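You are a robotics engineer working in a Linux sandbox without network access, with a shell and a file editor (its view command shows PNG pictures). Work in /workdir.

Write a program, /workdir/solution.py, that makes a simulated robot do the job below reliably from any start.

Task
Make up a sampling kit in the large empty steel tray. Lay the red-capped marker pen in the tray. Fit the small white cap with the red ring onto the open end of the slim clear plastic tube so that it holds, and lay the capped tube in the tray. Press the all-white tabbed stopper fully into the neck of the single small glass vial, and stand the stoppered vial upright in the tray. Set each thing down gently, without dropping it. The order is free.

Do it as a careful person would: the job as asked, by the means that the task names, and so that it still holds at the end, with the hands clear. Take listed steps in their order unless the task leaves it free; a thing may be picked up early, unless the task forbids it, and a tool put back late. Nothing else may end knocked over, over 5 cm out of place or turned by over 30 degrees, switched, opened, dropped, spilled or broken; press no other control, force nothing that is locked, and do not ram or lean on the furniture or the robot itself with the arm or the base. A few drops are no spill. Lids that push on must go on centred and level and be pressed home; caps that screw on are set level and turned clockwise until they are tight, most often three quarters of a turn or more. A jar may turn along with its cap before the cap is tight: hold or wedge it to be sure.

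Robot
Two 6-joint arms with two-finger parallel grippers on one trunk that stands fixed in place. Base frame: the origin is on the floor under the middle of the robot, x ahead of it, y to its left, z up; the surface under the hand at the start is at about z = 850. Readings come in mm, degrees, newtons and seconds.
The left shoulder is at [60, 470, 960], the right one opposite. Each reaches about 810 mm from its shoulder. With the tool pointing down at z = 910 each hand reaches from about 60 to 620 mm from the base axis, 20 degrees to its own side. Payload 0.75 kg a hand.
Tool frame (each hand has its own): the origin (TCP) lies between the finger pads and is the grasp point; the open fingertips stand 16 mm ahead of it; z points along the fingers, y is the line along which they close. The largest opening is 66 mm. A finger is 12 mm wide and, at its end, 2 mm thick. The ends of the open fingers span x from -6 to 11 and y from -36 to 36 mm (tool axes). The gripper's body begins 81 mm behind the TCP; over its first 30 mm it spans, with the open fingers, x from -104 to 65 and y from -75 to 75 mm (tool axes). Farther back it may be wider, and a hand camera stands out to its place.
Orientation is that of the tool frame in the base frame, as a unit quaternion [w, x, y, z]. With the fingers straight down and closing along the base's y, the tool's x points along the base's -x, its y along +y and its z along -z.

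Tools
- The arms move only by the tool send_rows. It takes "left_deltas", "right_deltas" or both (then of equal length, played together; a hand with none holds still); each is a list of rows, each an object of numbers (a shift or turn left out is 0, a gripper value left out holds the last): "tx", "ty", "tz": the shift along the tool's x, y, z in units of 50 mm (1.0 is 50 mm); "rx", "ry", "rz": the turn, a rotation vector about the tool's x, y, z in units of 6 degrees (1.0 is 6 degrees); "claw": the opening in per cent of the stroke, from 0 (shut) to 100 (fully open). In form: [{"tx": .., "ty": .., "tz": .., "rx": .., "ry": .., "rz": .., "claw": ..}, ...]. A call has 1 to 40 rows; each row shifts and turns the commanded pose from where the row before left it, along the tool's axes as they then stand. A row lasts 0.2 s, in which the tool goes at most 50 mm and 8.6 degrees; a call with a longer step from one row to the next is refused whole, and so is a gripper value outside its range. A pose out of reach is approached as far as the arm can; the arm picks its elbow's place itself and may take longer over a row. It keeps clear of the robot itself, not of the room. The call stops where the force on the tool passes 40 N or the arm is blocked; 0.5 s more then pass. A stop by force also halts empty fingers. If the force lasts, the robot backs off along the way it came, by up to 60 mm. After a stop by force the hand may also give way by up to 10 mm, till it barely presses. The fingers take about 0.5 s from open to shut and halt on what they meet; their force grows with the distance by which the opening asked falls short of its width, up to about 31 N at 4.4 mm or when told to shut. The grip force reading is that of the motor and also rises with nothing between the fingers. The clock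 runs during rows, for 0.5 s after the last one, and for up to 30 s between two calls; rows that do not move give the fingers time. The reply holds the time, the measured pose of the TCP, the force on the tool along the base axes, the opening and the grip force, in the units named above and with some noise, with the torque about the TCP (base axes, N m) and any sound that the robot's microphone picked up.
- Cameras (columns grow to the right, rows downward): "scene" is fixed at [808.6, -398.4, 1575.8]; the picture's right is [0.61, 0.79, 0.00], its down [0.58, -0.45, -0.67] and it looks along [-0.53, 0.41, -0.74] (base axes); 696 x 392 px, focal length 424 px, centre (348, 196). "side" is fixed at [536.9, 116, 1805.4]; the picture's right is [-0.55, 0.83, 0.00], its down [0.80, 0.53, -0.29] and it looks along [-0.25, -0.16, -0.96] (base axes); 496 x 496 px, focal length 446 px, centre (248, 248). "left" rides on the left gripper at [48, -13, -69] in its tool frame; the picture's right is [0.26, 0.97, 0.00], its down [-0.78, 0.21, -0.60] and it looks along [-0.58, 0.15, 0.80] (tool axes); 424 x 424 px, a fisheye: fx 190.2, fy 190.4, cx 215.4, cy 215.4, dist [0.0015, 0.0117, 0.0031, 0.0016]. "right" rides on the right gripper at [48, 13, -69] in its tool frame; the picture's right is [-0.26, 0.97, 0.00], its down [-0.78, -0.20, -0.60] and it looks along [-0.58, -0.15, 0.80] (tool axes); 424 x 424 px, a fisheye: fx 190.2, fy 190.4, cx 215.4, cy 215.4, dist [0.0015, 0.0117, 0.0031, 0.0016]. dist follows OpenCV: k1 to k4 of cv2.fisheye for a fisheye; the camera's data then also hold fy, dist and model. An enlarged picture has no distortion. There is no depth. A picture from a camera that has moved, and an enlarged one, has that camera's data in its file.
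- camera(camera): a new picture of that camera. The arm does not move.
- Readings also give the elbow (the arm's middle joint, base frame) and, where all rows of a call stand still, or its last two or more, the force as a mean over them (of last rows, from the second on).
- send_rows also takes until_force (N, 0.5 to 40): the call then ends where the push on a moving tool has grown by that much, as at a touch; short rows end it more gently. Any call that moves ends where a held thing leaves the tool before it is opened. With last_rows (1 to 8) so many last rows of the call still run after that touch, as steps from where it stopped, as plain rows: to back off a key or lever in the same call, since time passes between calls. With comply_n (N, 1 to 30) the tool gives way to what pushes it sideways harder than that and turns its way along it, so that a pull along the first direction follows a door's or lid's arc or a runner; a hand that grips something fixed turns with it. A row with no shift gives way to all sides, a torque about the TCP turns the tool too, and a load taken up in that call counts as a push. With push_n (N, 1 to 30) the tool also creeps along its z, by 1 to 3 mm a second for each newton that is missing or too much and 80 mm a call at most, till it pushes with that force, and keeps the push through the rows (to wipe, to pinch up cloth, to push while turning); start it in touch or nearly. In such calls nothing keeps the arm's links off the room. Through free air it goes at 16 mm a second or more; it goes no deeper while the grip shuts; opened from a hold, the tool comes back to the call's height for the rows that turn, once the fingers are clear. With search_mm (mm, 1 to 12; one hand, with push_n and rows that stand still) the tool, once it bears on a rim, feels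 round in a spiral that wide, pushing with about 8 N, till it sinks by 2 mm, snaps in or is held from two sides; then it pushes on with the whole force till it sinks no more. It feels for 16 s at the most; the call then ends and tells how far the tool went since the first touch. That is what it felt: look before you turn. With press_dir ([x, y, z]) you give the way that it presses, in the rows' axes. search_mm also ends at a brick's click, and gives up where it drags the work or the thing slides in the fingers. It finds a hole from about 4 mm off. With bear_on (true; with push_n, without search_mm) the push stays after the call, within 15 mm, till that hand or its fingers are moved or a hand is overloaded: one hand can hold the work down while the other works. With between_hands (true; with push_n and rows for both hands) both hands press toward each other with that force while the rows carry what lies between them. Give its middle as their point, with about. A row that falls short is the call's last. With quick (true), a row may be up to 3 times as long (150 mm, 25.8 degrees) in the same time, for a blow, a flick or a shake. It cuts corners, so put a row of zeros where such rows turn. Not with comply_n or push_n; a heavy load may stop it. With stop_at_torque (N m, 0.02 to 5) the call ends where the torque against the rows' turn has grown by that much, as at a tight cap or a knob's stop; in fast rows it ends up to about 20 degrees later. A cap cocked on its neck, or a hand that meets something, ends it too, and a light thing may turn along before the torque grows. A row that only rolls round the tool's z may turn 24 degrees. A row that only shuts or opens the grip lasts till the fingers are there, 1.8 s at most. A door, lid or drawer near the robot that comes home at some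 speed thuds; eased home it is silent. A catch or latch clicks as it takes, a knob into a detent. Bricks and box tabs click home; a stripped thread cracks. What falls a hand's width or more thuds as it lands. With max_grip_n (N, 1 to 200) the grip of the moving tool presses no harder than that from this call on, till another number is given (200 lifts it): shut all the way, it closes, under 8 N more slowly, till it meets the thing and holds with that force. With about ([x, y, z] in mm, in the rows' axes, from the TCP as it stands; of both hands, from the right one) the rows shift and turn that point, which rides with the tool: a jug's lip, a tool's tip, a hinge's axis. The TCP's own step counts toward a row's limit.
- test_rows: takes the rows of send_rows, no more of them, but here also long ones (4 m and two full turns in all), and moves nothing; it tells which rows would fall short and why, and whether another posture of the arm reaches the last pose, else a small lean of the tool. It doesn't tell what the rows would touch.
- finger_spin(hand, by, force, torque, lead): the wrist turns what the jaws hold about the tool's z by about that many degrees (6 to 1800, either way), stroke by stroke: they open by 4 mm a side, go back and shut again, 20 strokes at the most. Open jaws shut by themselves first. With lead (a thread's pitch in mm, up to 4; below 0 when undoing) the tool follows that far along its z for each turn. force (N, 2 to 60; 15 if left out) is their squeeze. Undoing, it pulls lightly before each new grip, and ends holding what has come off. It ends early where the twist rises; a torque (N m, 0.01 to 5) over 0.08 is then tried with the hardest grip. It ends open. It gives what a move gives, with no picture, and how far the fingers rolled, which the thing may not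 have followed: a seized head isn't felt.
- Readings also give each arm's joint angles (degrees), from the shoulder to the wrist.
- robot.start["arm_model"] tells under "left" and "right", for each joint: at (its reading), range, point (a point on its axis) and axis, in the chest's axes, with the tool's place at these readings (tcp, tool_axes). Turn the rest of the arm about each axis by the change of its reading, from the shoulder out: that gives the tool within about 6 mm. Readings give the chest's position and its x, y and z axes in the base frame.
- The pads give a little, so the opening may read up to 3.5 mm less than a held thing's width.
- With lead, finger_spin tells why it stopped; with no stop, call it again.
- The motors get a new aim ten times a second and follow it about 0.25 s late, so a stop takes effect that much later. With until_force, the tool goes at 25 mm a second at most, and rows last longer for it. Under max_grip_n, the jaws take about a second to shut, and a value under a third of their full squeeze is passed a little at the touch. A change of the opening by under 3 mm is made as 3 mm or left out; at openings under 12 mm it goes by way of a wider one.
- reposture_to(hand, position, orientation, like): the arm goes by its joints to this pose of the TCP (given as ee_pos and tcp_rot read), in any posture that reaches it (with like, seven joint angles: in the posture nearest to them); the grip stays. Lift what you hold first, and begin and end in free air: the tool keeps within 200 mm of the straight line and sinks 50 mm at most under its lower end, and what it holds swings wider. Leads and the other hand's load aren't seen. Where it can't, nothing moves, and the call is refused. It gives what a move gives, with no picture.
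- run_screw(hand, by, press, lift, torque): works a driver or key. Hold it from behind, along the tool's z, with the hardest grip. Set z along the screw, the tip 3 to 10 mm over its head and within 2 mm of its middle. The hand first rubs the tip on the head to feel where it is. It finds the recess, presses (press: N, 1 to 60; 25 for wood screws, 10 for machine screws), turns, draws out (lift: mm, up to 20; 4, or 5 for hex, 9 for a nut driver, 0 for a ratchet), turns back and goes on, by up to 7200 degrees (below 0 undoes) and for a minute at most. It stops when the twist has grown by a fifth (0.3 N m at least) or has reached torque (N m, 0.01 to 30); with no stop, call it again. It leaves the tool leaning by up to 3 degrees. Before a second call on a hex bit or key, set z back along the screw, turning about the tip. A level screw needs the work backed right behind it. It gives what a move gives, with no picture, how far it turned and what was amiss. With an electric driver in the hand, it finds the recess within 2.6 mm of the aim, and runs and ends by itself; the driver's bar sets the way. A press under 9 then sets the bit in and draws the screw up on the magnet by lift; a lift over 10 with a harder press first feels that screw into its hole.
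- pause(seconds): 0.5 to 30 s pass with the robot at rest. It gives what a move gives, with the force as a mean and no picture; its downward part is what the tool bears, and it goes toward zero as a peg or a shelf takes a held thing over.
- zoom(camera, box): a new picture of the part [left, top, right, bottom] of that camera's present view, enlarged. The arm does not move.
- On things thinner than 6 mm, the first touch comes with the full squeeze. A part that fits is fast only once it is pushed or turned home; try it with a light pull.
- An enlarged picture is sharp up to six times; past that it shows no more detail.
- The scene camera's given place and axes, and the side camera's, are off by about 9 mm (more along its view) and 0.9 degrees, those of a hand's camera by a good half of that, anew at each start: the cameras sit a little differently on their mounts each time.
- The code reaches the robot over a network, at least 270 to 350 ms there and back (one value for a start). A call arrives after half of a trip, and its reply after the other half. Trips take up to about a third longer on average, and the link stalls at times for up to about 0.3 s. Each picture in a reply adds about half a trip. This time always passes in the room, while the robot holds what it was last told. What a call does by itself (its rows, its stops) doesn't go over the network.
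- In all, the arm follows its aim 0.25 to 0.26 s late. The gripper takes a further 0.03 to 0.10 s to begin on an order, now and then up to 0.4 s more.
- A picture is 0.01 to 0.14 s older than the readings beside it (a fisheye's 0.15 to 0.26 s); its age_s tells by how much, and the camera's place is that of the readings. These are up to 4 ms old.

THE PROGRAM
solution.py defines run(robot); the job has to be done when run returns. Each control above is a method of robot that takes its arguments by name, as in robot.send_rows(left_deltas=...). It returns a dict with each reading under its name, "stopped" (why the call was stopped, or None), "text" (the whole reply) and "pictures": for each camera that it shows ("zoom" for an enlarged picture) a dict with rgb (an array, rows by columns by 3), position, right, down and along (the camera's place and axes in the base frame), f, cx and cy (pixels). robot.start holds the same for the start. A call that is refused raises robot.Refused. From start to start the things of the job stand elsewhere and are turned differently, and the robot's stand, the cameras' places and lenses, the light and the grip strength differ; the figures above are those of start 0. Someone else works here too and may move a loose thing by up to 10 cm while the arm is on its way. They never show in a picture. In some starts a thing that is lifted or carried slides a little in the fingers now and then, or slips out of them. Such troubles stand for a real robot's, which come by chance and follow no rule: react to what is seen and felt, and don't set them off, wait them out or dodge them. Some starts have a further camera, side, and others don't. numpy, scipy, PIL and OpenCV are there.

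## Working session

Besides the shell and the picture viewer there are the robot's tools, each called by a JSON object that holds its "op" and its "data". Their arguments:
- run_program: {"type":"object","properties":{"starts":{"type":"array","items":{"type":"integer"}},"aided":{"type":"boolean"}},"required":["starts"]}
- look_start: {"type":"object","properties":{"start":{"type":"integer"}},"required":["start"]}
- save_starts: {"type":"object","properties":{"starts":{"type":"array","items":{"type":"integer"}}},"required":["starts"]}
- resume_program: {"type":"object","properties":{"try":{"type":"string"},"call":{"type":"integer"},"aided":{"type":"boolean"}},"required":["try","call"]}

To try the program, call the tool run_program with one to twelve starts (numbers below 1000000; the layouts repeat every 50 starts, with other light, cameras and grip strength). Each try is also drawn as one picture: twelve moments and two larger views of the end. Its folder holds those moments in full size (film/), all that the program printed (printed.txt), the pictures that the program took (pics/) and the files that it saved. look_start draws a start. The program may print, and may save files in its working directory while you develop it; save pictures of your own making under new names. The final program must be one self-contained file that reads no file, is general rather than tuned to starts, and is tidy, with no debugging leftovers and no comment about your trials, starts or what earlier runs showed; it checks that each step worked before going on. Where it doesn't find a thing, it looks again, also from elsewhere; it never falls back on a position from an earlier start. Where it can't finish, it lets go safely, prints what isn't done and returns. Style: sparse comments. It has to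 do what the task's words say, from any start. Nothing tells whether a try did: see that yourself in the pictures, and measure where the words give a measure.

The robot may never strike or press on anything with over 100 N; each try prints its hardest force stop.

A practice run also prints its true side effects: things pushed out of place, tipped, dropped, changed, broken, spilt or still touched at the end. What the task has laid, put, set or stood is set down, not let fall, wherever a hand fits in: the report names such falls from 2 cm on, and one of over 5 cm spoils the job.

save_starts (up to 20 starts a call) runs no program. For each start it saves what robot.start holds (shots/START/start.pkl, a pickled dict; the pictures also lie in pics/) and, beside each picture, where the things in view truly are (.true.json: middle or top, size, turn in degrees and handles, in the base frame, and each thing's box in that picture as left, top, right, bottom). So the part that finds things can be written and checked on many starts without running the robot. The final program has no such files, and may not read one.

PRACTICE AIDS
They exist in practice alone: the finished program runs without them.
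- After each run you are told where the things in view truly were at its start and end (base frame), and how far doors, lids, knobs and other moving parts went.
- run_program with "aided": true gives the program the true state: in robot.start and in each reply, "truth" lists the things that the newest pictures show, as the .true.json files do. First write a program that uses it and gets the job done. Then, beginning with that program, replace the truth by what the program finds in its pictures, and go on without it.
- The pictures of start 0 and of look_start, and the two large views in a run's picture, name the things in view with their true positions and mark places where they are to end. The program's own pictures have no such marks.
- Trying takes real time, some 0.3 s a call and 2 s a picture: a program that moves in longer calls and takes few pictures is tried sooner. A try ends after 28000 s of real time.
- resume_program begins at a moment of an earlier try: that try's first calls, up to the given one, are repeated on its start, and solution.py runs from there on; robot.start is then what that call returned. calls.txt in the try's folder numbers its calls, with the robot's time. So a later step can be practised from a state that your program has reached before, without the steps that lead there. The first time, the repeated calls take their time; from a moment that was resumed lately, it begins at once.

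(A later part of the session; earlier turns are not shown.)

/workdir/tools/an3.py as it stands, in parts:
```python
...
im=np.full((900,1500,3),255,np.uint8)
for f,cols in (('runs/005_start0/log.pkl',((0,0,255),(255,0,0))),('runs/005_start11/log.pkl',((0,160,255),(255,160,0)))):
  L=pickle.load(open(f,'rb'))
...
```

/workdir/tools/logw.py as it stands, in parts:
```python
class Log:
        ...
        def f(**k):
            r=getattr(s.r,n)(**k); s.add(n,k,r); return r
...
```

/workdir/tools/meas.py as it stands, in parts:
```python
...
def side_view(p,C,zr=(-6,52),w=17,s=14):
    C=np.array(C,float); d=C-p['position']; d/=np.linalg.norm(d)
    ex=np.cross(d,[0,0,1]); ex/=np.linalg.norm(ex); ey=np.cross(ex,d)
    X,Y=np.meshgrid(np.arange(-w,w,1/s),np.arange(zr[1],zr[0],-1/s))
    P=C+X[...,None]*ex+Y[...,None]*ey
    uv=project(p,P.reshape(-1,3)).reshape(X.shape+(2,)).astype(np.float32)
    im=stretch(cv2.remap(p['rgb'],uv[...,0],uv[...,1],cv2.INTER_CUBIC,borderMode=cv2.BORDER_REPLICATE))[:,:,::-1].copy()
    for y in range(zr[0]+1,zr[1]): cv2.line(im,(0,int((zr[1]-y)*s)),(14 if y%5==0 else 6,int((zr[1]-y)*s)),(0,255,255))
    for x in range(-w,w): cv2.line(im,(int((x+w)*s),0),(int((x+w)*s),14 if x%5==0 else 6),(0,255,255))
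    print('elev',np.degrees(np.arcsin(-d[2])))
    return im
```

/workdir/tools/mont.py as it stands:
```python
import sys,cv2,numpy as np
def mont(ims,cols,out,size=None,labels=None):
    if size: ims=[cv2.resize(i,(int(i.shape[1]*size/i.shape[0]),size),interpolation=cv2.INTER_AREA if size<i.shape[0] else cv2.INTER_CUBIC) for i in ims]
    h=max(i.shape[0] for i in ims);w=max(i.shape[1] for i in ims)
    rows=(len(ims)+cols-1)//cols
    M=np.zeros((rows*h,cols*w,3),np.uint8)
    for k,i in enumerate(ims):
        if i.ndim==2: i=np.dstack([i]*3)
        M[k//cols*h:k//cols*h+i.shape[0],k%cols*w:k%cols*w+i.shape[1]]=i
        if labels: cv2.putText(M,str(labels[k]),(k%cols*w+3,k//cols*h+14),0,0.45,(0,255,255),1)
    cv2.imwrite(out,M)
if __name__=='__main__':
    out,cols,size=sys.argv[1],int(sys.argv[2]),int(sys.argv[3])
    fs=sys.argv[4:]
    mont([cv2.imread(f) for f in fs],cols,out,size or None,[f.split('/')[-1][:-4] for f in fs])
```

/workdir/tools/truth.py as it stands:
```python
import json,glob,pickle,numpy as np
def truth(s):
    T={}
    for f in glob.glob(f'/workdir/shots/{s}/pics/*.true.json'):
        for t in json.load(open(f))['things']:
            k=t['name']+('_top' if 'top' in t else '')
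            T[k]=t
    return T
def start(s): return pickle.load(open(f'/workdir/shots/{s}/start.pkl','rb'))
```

View /workdir/v/a.png

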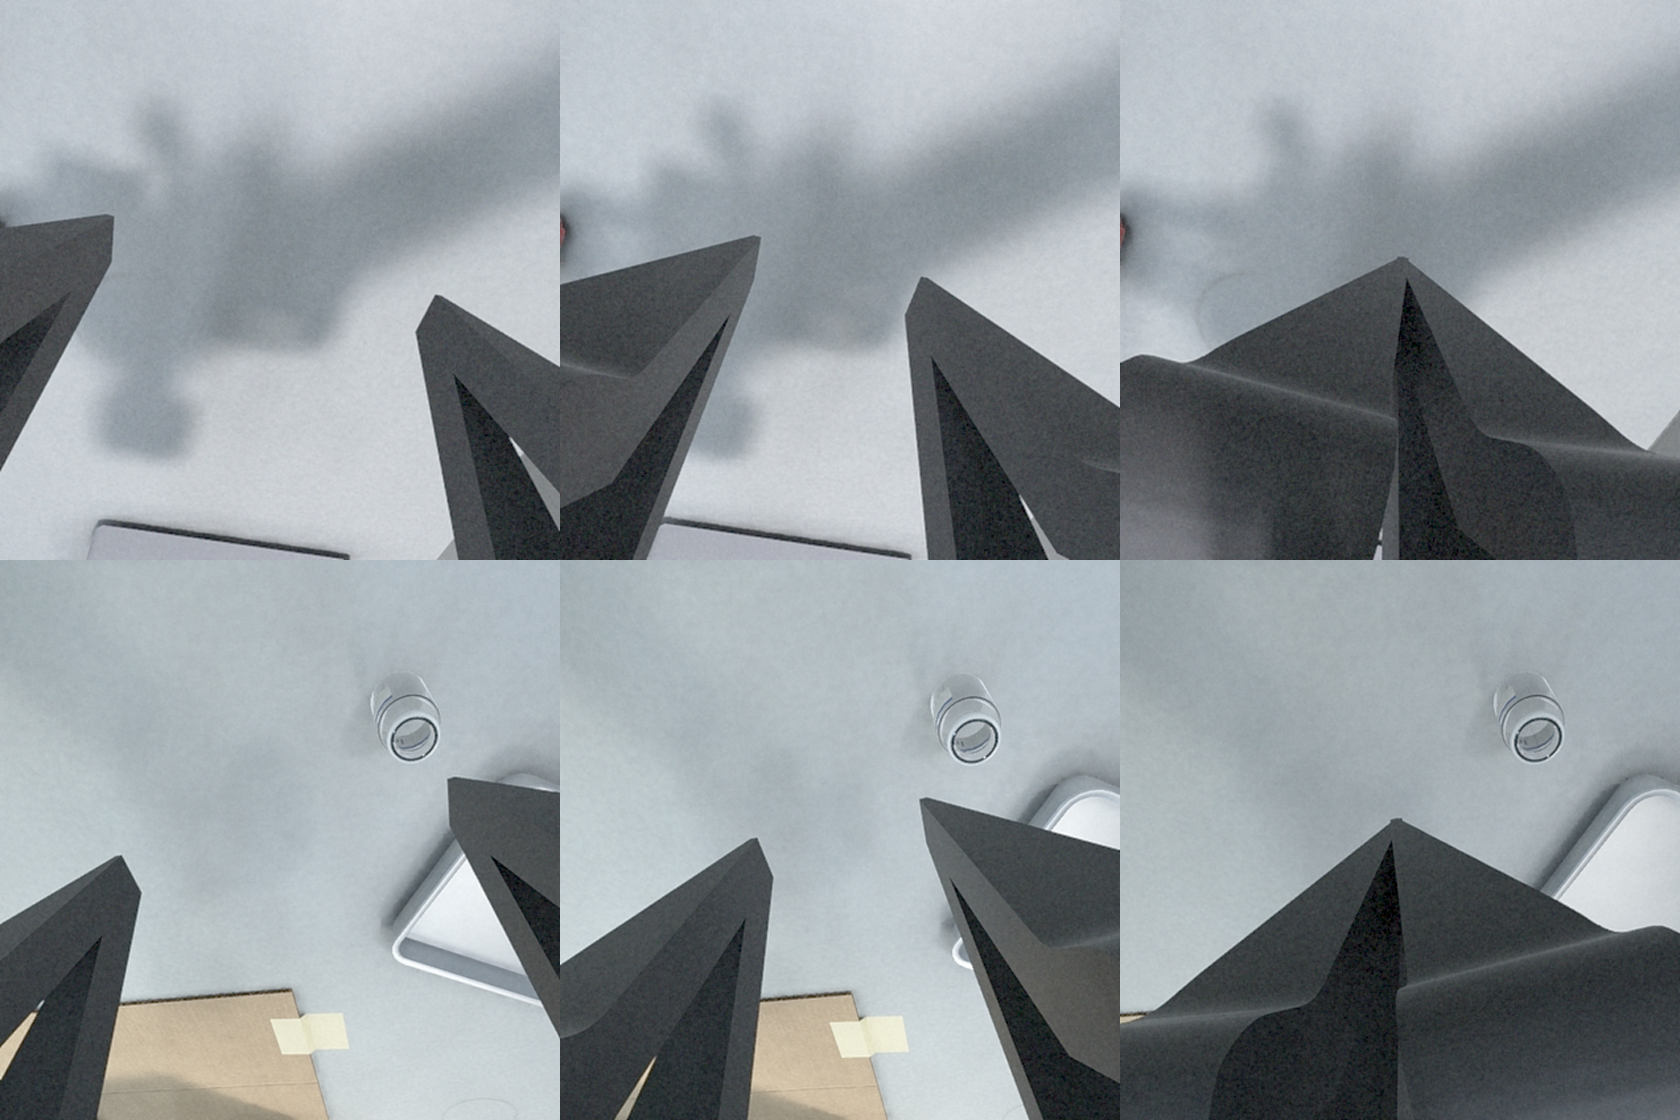

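```bash
cd /workdir
mkdir -p src; cat > src/10_geometry.py <<'E'
import cv2
import numpy as np
from scipy.spatial.transform import Rotation

BENCH = 850.0
UP = np.array([0.0, 0.0, 1.0])
DOWN = np.diag([-1.0, 1.0, -1.0])


# Geometry: poses are 4 x 4 matrices, in mm and degrees.

def unit(v):
    v = np.asarray(v, float)
    return v / (np.linalg.norm(v, axis=-1, keepdims=True) + 1e-12)


def turn(vector):
    return Rotation.from_rotvec(np.asarray(vector, float), degrees=True).as_matrix()


def turn_of(matrix):
    return Rotation.from_matrix(matrix).as_rotvec(degrees=True)


def yawed(degrees):
    return turn([0, 0, degrees])


def turn_between(a, b):
    return turn(unit(np.cross(a, b)) * angle(a, b))


def angle(a, b):
    return np.degrees(np.arccos(np.clip(unit(a) @ unit(b), -1, 1)))


def heading(v):
    return np.degrees(np.arctan2(v[1], v[0]))


def pose(place=(0, 0, 0), axes=np.eye(3)):
    matrix = np.eye(4)
    matrix[:3, :3], matrix[:3, 3] = axes, place
    return matrix


def inverse(matrix):
    return np.linalg.inv(matrix)


def apply(matrix, points):
    return np.asarray(points, float) @ matrix[:3, :3].T + matrix[:3, 3]


def shifted(matrix, shift):
    return pose(shift) @ matrix


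def spun(matrix, rotation, about):
    return pose(about - rotation @ about, rotation) @ matrix
E
cat > src/20_vision.py <<'E'


# Seeing: outlines of known shapes are fitted to the edges in a picture.

class View:
    def __init__(self, picture, place=None):
        self.data = picture
        self.place = self.given_place(picture) if place is None else place
        self.eye = self.place[:3, 3]
        self.size = np.array(picture['rgb'].shape[1::-1])
        r, g, b = np.log(cv2.GaussianBlur(picture['rgb'].astype(np.float32), (0, 0), 0.7) + 12).transpose(2, 0, 1)
        self.light = (r + g + b) / 3
        self.red = r - (g + b) / 2
        self.planes = np.dstack([self.light, 0.5 * self.red, 0.5 * (g - b)])
        slope = np.hypot(*np.gradient(cv2.GaussianBlur(self.light, (0, 0), 1.0)))
        self.grain = max(float(np.percentile(slope, 40)), 0.002)
        self.fields = {}

    @staticmethod
    def given_place(picture):
        u, _, v = np.linalg.svd(np.column_stack([picture[k] for k in ('right', 'down', 'along')]))
        return pose(picture['position'], u @ v)

    def project(self, points):
        return project(self.data, self.place, points)

    def ray(self, pixel):
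        d = self.data
        return unit(self.place[:3, :3] @ [(pixel[0] - d['cx']) / d['f'], (pixel[1] - d['cy']) / d['f'], 1])

    def scale(self, point):
        """Pixels per mm at a point."""
        return self.data['f'] / np.linalg.norm(point - self.eye)

    def holds(self, pixels, margin=2):
        return np.all((pixels >= margin) & (pixels < self.size - 1 - margin), axis=-1)

    def sample(self, image, pixels):
        flat = pixels.reshape(-1, pixels.shape[-2], 2).astype(np.float32)
        values = cv2.remap(image, flat, None, cv2.INTER_LINEAR, borderMode=cv2.BORDER_REPLICATE)
        return values.reshape(pixels.shape[:-1] + image.shape[2:])


def project(lens, place, points):
    x, y, z = np.moveaxis((np.asarray(points, float) - place[:3, 3]) @ place[:3, :3], -1, 0)
    if lens.get('model') == 'fisheye':
        off = np.hypot(x, y) + 1e-9
        theta = np.arctan2(off, z)
        gain = theta * np.polyval([*lens['dist'][::-1], 1], theta ** 2) / off
    else:
        gain = 1 / np.maximum(z, 1)
    return np.stack([lens['cx'] + lens['f'] * gain * x - 0.5, lens['cy'] + lens['f'] * gain * y - 0.5], -1)


class Shape:
    """Edges of a body about its z axis: rings (r, z), walls (r0, z0, r1, z1) and straight wires.

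    Solids (r, z0, z1) hide what lies behind them.
    """

    def __init__(self, rings=(), walls=(), wires=(), solids=(), step=1.5):
        self.walls, self.solids, self.step = walls, solids, step
        points, tangents = [np.zeros((0, 3))], [np.zeros((0, 3))]
        for r, z in rings:
            a = np.linspace(0, 2 * np.pi, max(8, int(2 * np.pi * r / step)), endpoint=False)
            points.append(np.column_stack([r * np.cos(a), r * np.sin(a), np.full(len(a), z)]))
            tangents.append(np.column_stack([-np.sin(a), np.cos(a), 0 * a]))
        for wire in wires:
            for a, b in zip(wire, wire[1:]):
                p, t = self.line(a, b)
                points.append(p)
                tangents.append(t)
        self.points, self.tangents = np.vstack(points), np.vstack(tangents)

    def line(self, a, b):
        a, b = np.asarray(a, float), np.asarray(b, float)
        count = max(1, round(np.linalg.norm(b - a) / self.step))
        return a + (np.arange(count)[:, None] + 0.5) / count * (b - a), np.tile(unit(b - a), (count, 1))

    def edges(self, eye):
        points, tangents = [self.points], [self.tangents]
        for r0, z0, r1, z1 in self.walls:
            cosine = (r0 + (r1 - r0) * (eye[2] - z0) / (z1 - z0)) / max(np.hypot(eye[0], eye[1]), 1e-6)
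            for side in (-1, 1) if abs(cosine) < 0.9 else ():
                a = np.arctan2(eye[1], eye[0]) + side * np.arccos(cosine)
                p, t = self.line([r0 * np.cos(a), r0 * np.sin(a), z0], [r1 * np.cos(a), r1 * np.sin(a), z1])
                points.append(p)
                tangents.append(t)
        points, tangents = np.vstack(points), np.vstack(tangents)
        seen = ~self.hides(points, eye)
        return points[seen], tangents[seen]

    def hides(self, points, eye):
        rays = eye - points
        rise = np.where(abs(rays[:, 2]) < 1e-6, 1e-6, rays[:, 2])
        nearest = -np.sum(points[:, :2] * rays[:, :2], 1) / (np.sum(rays[:, :2] ** 2, 1) + 1e-9)
        hidden = np.zeros(len(points), bool)
        for r, z0, z1 in self.solids:
            a, b = np.sort([(z0 + 0.05 - points[:, 2]) / rise, (z1 - 0.05 - points[:, 2]) / rise], 0)
            s = np.clip(nearest, np.maximum(a, 0), b)
            hidden |= (b > 0) & (np.linalg.norm(points[:, :2] + s[:, None] * rays[:, :2], axis=1) < r - 0.05)
        return hidden


def outline(view, shape, place, hidden=None):
    """The shape's edge points that the view can show, their pixels and their normals in the picture."""
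    points, tangents = shape.edges(apply(inverse(place), view.eye))
    points, ahead = apply(place, points), apply(place, points + 0.1 * tangents)
    pixels = view.project(points)
    normals = unit(view.project(ahead) - pixels) @ np.array([[0, 1], [-1, 0]])
    keep = np.ones(len(points), bool) if hidden is None else ~hidden(points, view.eye)
    return points[keep], pixels[keep], normals[keep]


def nearest_edges(view, pixels, normals, reach):
    """How far along each normal the best edge lies, and how sure it is."""
    steps = np.arange(-reach - 1, reach + 1.01, 0.5)
    along = normals @ np.array([[0, 1], [-1, 0]])
    grid = (pixels[:, None, None] + np.linspace(-2.5, 2.5, 5)[:, None, None] * along[:, None, None]
            + steps[:, None] * normals[:, None, None])
    profile = view.sample(view.planes, grid).mean(1)
    slope = np.linalg.norm(profile[:, 3:] - profile[:, :-3], axis=2) / 1.5
    steps = (steps[3:] + steps[:-3]) / 2
    peak = (slope[:, 1:-1] >= slope[:, 2:]) & (slope[:, 1:-1] >= slope[:, :-2])
    sure = slope ** 2 / (slope ** 2 + (4 * view.grain) ** 2)
    merit = peak * (sure * slope ** 0.3)[:, 1:-1] / (1 + (steps[1:-1] / reach) ** 2)
    rows, best = np.arange(len(pixels)), merit.argmax(1) + 1
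    low, mid, high = slope[rows, best - 1], slope[rows, best], slope[rows, best + 1]
    offset = steps[best] + 0.25 * np.clip((high - low) / (2 * mid - low - high + 1e-9), -1, 1)
    return offset, sure[rows, best] * peak.any(1) * view.holds(pixels)


def fit(view, shape, start, sway, lean, hidden=None, reaches=(5, 4, 3, 2, 2), prior=None):
    """Refines a pose; sway (mm) and lean (degrees) tell how far it may be off along the base's axes.

    Returns the pose and the share of the outline that lies on edges.
    """
    prior = start if prior is None else prior
    stiffness = 1 / np.concatenate([np.broadcast_to(sway, 3), np.broadcast_to(lean, 3)]).astype(float) ** 2
    middle = shape.points.mean(0)
    place = start
    for reach in reaches:
        points, pixels, normals = outline(view, shape, place, hidden)
        if view.holds(pixels).sum() < 8:
            return place, 0.0
        offset, sure = nearest_edges(view, pixels, normals, reach)
        centre = apply(place, middle)
        moves = [points + 0.1 * axis for axis in np.eye(3)]
        moves += [points + np.radians(0.1) * np.cross(axis, points - centre) for axis in np.eye(3)]
        slopes = np.column_stack([np.sum((view.project(m) - pixels) * normals, 1) / 0.1 for m in moves])
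        astray = np.concatenate([centre - apply(prior, middle), turn_of(place[:3, :3] @ prior[:3, :3].T)])
        change, weight = np.zeros(6), sure
        for width in (reach, reach / 2, reach / 3, reach / 3):
            weight = 0.25 * sure / (1 + ((offset - slopes @ change) / width) ** 2) ** 2
            change = np.linalg.solve(slopes.T * weight @ slopes + np.diag(stiffness),
                                     slopes.T * weight @ offset - stiffness * astray)
        place = shifted(spun(place, turn(change[3:]), centre), change[:3])
    return place, support(view, shape, place, hidden)


def support(view, shape, place, hidden=None):
    _, pixels, normals = outline(view, shape, place, hidden)
    if len(pixels) < 8:
        return 0.0
    offset, sure = nearest_edges(view, pixels, normals, 2.5)
    return float(np.mean(sure * np.exp(-(offset / 1.3) ** 2)))
E
cat > tools/dev.py <<'E'
import sys,glob,json,pickle,time; sys.path.insert(0,'/workdir/tools')
import os
for _f in sorted(glob.glob('/workdir/src/*.py')): exec(compile(open(_f).read(),_f,'exec'),globals())
from mont import mont
np.set_printoptions(precision=2,suppress=True,linewidth=200)
def load(f):
    p=json.load(open(f[:-4]+'.json')); p={k:(np.array(v) if isinstance(v,list) else v) for k,v in p.items()}
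    p['rgb']=cv2.imread(f)[:,:,::-1].copy(); return p
def stretch(im):
    lo,hi=np.percentile(im,[0.5,99.8]); return np.clip((im.astype(float)-lo)/(hi-lo)*255,0,255).astype(np.uint8)
def draw(view,items,s=2,crop=None,hidden=None):
    im=cv2.resize(stretch(view.data['rgb'][:,:,::-1]),None,fx=s,fy=s,interpolation=cv2.INTER_CUBIC); allp=[]
    for k,(shape,place) in enumerate(items):
        _,px,_=outline(view,shape,place,hidden); allp.append(px)
        for p in px:
            if abs(p).max()<5000: cv2.circle(im,tuple(int(round(x*16)) for x in ((p+.5)*s-.5)),18,[(0,255,0),(0,255,255),(255,0,255),(255,255,0)][k%4],-1,cv2.LINE_AA,4)
    if crop is not None:
        p=np.vstack(allp)*s; c=(p.min(0)+p.max(0))/2; w=(p.max(0)-p.min(0)).max()/2*(1+crop)
        im=cv2.getRectSubPix(im,(int(2*w),int(2*w)),tuple(c))
    return im
def true_things(r):
    return {t['name']:t for t in r['truth'] if 'centre' in t}
E
cat > tools/m1.py <<'E'
from dev import *
from scipy.optimize import least_squares
def cap(p): # r1,z1,r2,z2,z3,r4,r5,r6
    r1,z1,r2,z2,z3,r4,z4,r6=p
    return Shape(rings=[(r1,0.2),(r2,z1),(9,z2),(9,z3),(r4,z4),(r6,28)],walls=[(r1,0.5,r1,z1),(r2,z1,r2,z2),(9,z2,9,z3),(r4,z3,r4,z4)],solids=[(r1,0,z1),(r2,z1,z2),(9,z2,z3),(r4,z3,z4)],step=1)
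def stopper(p):
    r1,z1,z2,r3,r2=p
    return Shape(rings=[(r1,0.2),(10,z1),(10,z2),(r3,z2)],walls=[(r1,0.5,r2,z1)],solids=[(r1,0,z1),(10,z1,z2)],step=1)
def vial(p):
    z0,z1,r2,z2,z3,ra,rb,zb0,zb1=p
    return Shape(rings=[(12,z0),(r2,z2),(r2,z3),(ra,45),(rb,45),(12,zb0),(12,zb1)],walls=[(12,z0,12,z1)],solids=[(12,z0,zb1+.1),(r2,z2,z3)],step=1)
def search(view,shape,T):
    g=cv2.GaussianBlur(view.planes,(0,0),1.2); gx=cv2.Sobel(g,-1,1,0)/8; gy=cv2.Sobel(g,-1,0,1)/8
    a,b,c=[cv2.GaussianBlur(x.sum(2),(0,0),2) for x in (gx*gx,gy*gy,gx*gy)]
    n=a+b+(5*view.grain)**2; C=np.pad((a-b)/n,300); S=np.pad(2*c/n,300); best=(-1,)
    ctr=apply(T,shape.points.mean(0))
    for sc in (.86,.9,.95,1,1.05,1.1,1.15):
        T2=shifted(T,(ctr-view.eye)*(sc-1)); _,px,nn=outline(view,shape,T2); tot=0
        for (u,v),(x,y) in zip(np.round(px).astype(int)+300,nn): tot=tot+C[v-130:v+131,u-130:u+131]*(x*x-y*y)+S[v-130:v+131,u-130:u+131]*2*x*y
        j,i=np.unravel_index(tot.argmax(),tot.shape)
        if tot.max()/len(px)>best[0]:
            c2=apply(T2,shape.points.mean(0)); z=(c2-view.eye)@view.place[:3,2]; r=view.ray(view.project(c2)+[i-130,j-130])
            best=(tot.max()/len(px),shifted(T2,view.eye+r*z/(r@view.place[:3,2])-c2))
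    return best[1]
def pics(name):
    out=[]
    k=['red-ringed cap','white tabbed stopper','empty glass vial'].index(name)
    for run,idx in (('005_start0',[2*k,2*k+1]),('005_start11',[2*k,2*k+1]),('006_start13',[k]),('003_start1',[5+k])):
        fs=sorted(glob.glob(f'runs/{run}/pics/*zoom.png'))
        import truth
        c=np.array(truth.truth(int(run.split('start')[1]))[name]['centre']); c[2]=850
        for i in idx: out.append((View(load(fs[i])),pose(c)))
    return out
if __name__=='__main__':
  ims=[]
  for name,make,p in (('red-ringed cap',cap,[7.1,7,7.9,14,22.5,8.3,27.3,2]),('white tabbed stopper',stopper,[6.7,12.3,13.5,3.7,6.8]),('empty glass vial',vial,[1,31,10,42,44.5,8.3,7.3,23,25])):
    p=np.array(p,float); D=[]
    for v,T in pics(name):
        T2=search(v,make(p),T); T2,s=fit(v,make(p),T2,10,4,reaches=(8,8,6,5,4,3,3)); D.append([v,T2,T])
    for it in range(3):
        for k in range(len(p)):
            best=[]
            for d in np.arange(-3,4)*(.3 if it==0 else .1):
                q=p.copy(); q[k]+=d; sh=make(q)
                best.append((np.mean([fit(v,sh,T,10,4,reaches=(3,2),prior=pose(T[:3,3]))[1] for v,T,_ in D]),d))
            p[k]+=max(best)[1]
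            for d in D: d[1]=fit(d[0],make(p),d[1],10,4,reaches=(4,3,2),prior=pose(d[1][:3,3]))[0]
    print(name,p)
    for v,T,T0 in D:
        print('  ',support(v,make(p),T).__round__(2),T[:3,3]-T0[:3,3],turn_of(T[:3,:3]))
        ims.append(draw(v,[(make(p),T)],2,.15))
  mont(ims,6,'v/a.png',330)
E
time python3 tools/m1.py
```

```text
red-ringed cap [ 7.4  6.2  8.2 14.7 23.   8.3 26.9  2. ]
   0.76 [-25.78   7.36   7.81] [ 5.29  4.93 -0.  ]
   0.67 [-21.87  12.86  12.53] [ 5.65  3.86 -0.  ]
   0.73 [  9.71  -1.18 -11.03] [-1.77 -2.59  0.  ]
   0.73 [  8.71  -1.95 -13.11] [-1.98 -2.76  0.  ]
   0.72 [-6.65 -6.52  5.47] [ 0.29  0.14 -0.  ]
   0.52 [-4.18  2.47  6.26] [ 0.62 -1.86  0.  ]
white tabbed stopper [ 6.4 13.2 13.2  5.   5.9]
   0.75 [-17.67  10.73   6.12] [ 5.11  1.99 -0.  ]
   0.76 [-14.56  15.65   6.89] [6.86 1.58 0.  ]
   0.89 [ 13.59  -1.83 -14.79] [-1.96 -2.37  0.  ]
   0.78 [ 10.83  -2.47 -16.35] [-1.03 -2.15 -0.  ]
   0.85 [-3.6  -0.22  2.66] [-0.35  0.4   0.  ]
   0.82 [-4.1   3.92  1.24] [2.81 1.11 0.  ]
empty glass vial [ 1.7 32.   9.7 42.1 45.1  6.8  6.8 23.8 26. ]
   0.47 [-10.82   8.73   3.71] [ 3.16  0.46 -0.  ]
   0.41 [-10.61  14.08  -1.21] [4.13 4.12 0.  ]
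   0.55 [ 17.66  -4.64 -20.24] [-1.34 -2.75 -0.  ]
   0.7 [  6.73  -3.74 -12.14] [-2.65 -1.81 -0.  ]
   0.59 [-6.65 -3.47  4.09] [-0.2   0.72 -0.  ]
   0.63 [2.6  4.49 2.87] [ 0.81 -5.95 -0.  ]
real	0m19.347s
user	0m18.965s
sys	0m0.241s
```

View /workdir/v/a.png

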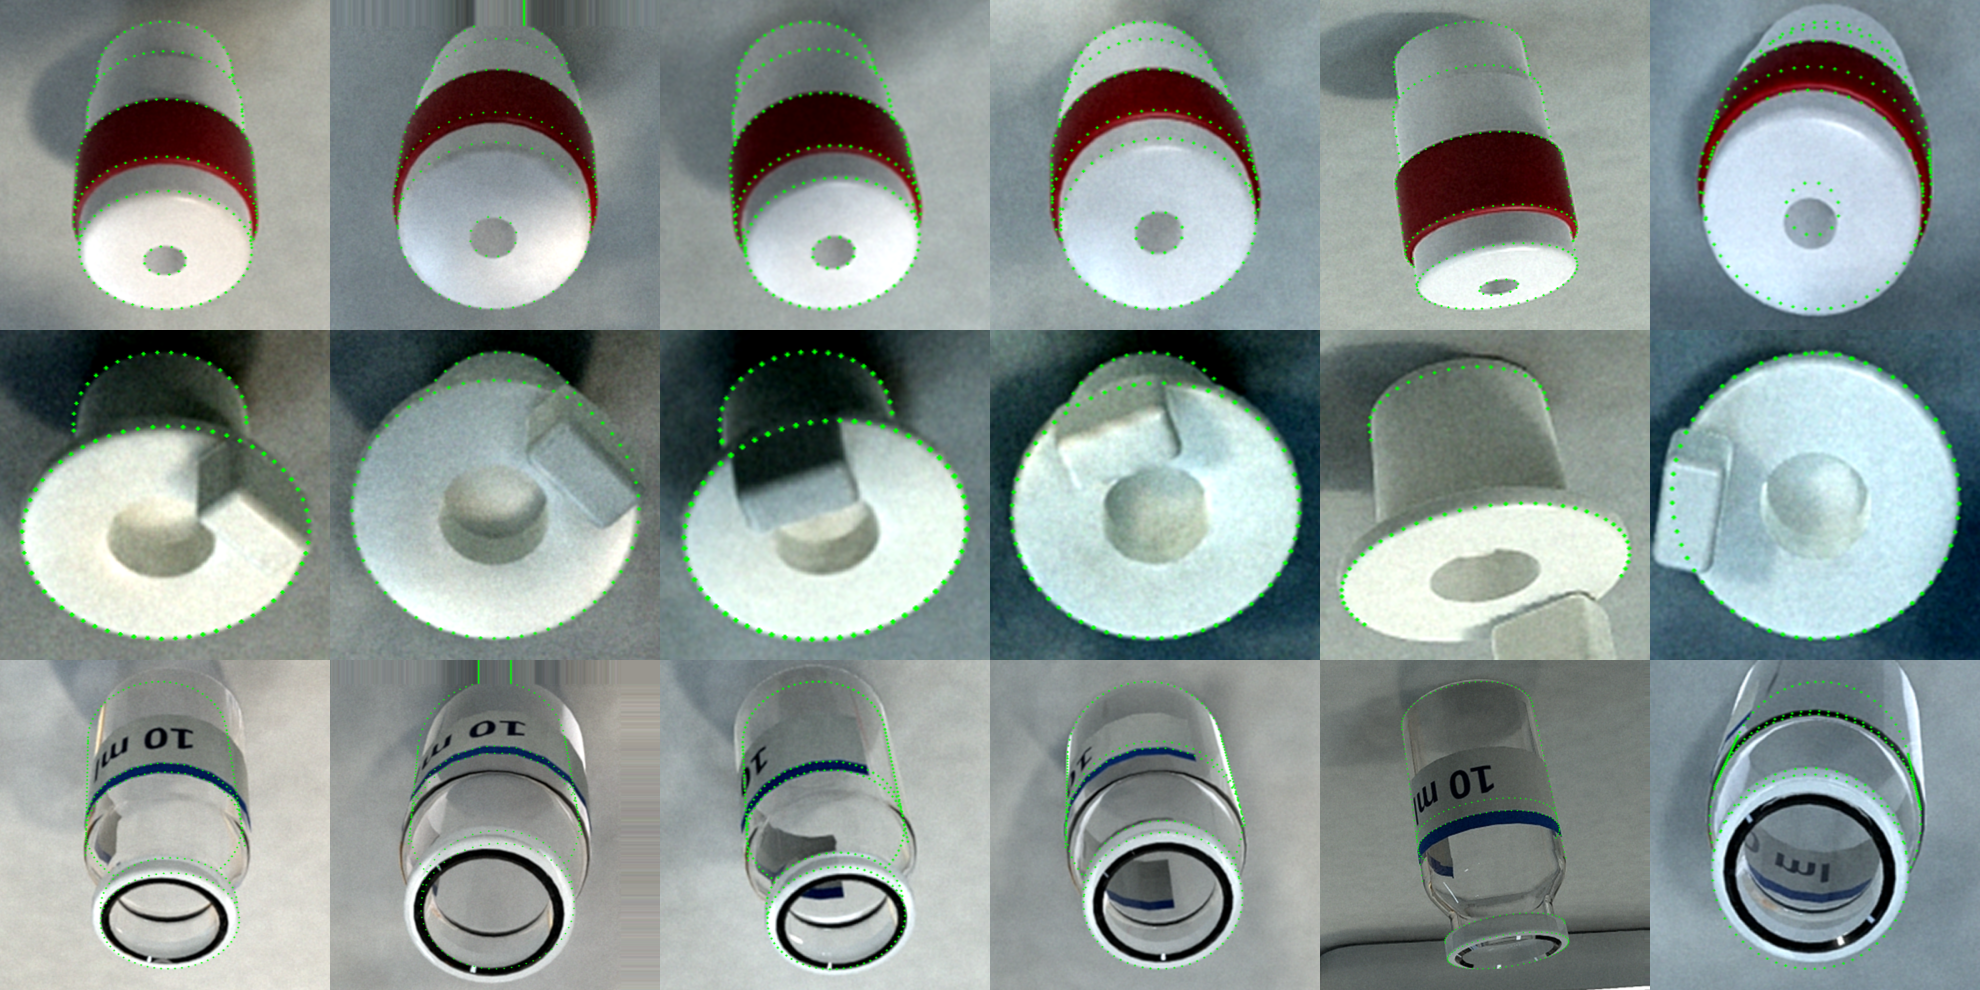

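```bash
cd /workdir; cat > tools/m2.py <<'E'
from dev import *
import truth
def rect(v,T,xr,yr,s):
    X,Y=np.meshgrid(np.arange(xr[0],xr[1],1/s),np.arange(yr[0],yr[1],1/s))
    px=v.project(apply(T,np.dstack([X,Y,0*X])))
    im=stretch(v.sample(v.data['rgb'],px))[:,:,::-1].copy()
    for x in range(xr[0],xr[1]):
        cv2.line(im,(int((x-xr[0])*s),0),(int((x-xr[0])*s),[4,9,15][(x%5==0)+(x%10==0)]),(0,255,255))
        if x%10==0: cv2.putText(im,str(x),(int((x-xr[0])*s)+2,24),0,.4,(0,255,255))
    for y in range(yr[0],yr[1]): cv2.line(im,(0,int((y-yr[0])*s)),([4,9,15][(y%5==0)+(y%10==0)],int((y-yr[0])*s)),(0,255,255))
    return im
T=truth.truth(13); P='runs/006_start13/pics/'
ims=[]
for n,f,yaw,xr,yr,s in (('marker pen','027',None,(-85,85),(-22,22),9),('plastic reservoir tube','028',-1,(-85,85),(-22,22),9)):
    t=T[n]; ims.append(rect(View(load(P+f+'_zoom.png')),pose(t['centre'],yawed(t['yaw'] if yaw is None else yaw)),xr,yr,s))
t=T['steel instrument tray']; c=np.array(t['centre']); c[2]=871
ims.append(rect(View(load(P+'029_zoom.png')),pose(c,yawed(t['yaw'])),(-127,128),(-80,80),6))
cv2.imwrite('v/a.png',np.vstack([i[:,:1530] for i in ims]))
E
python3 tools/m2.py
```

```text
(no output)
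```

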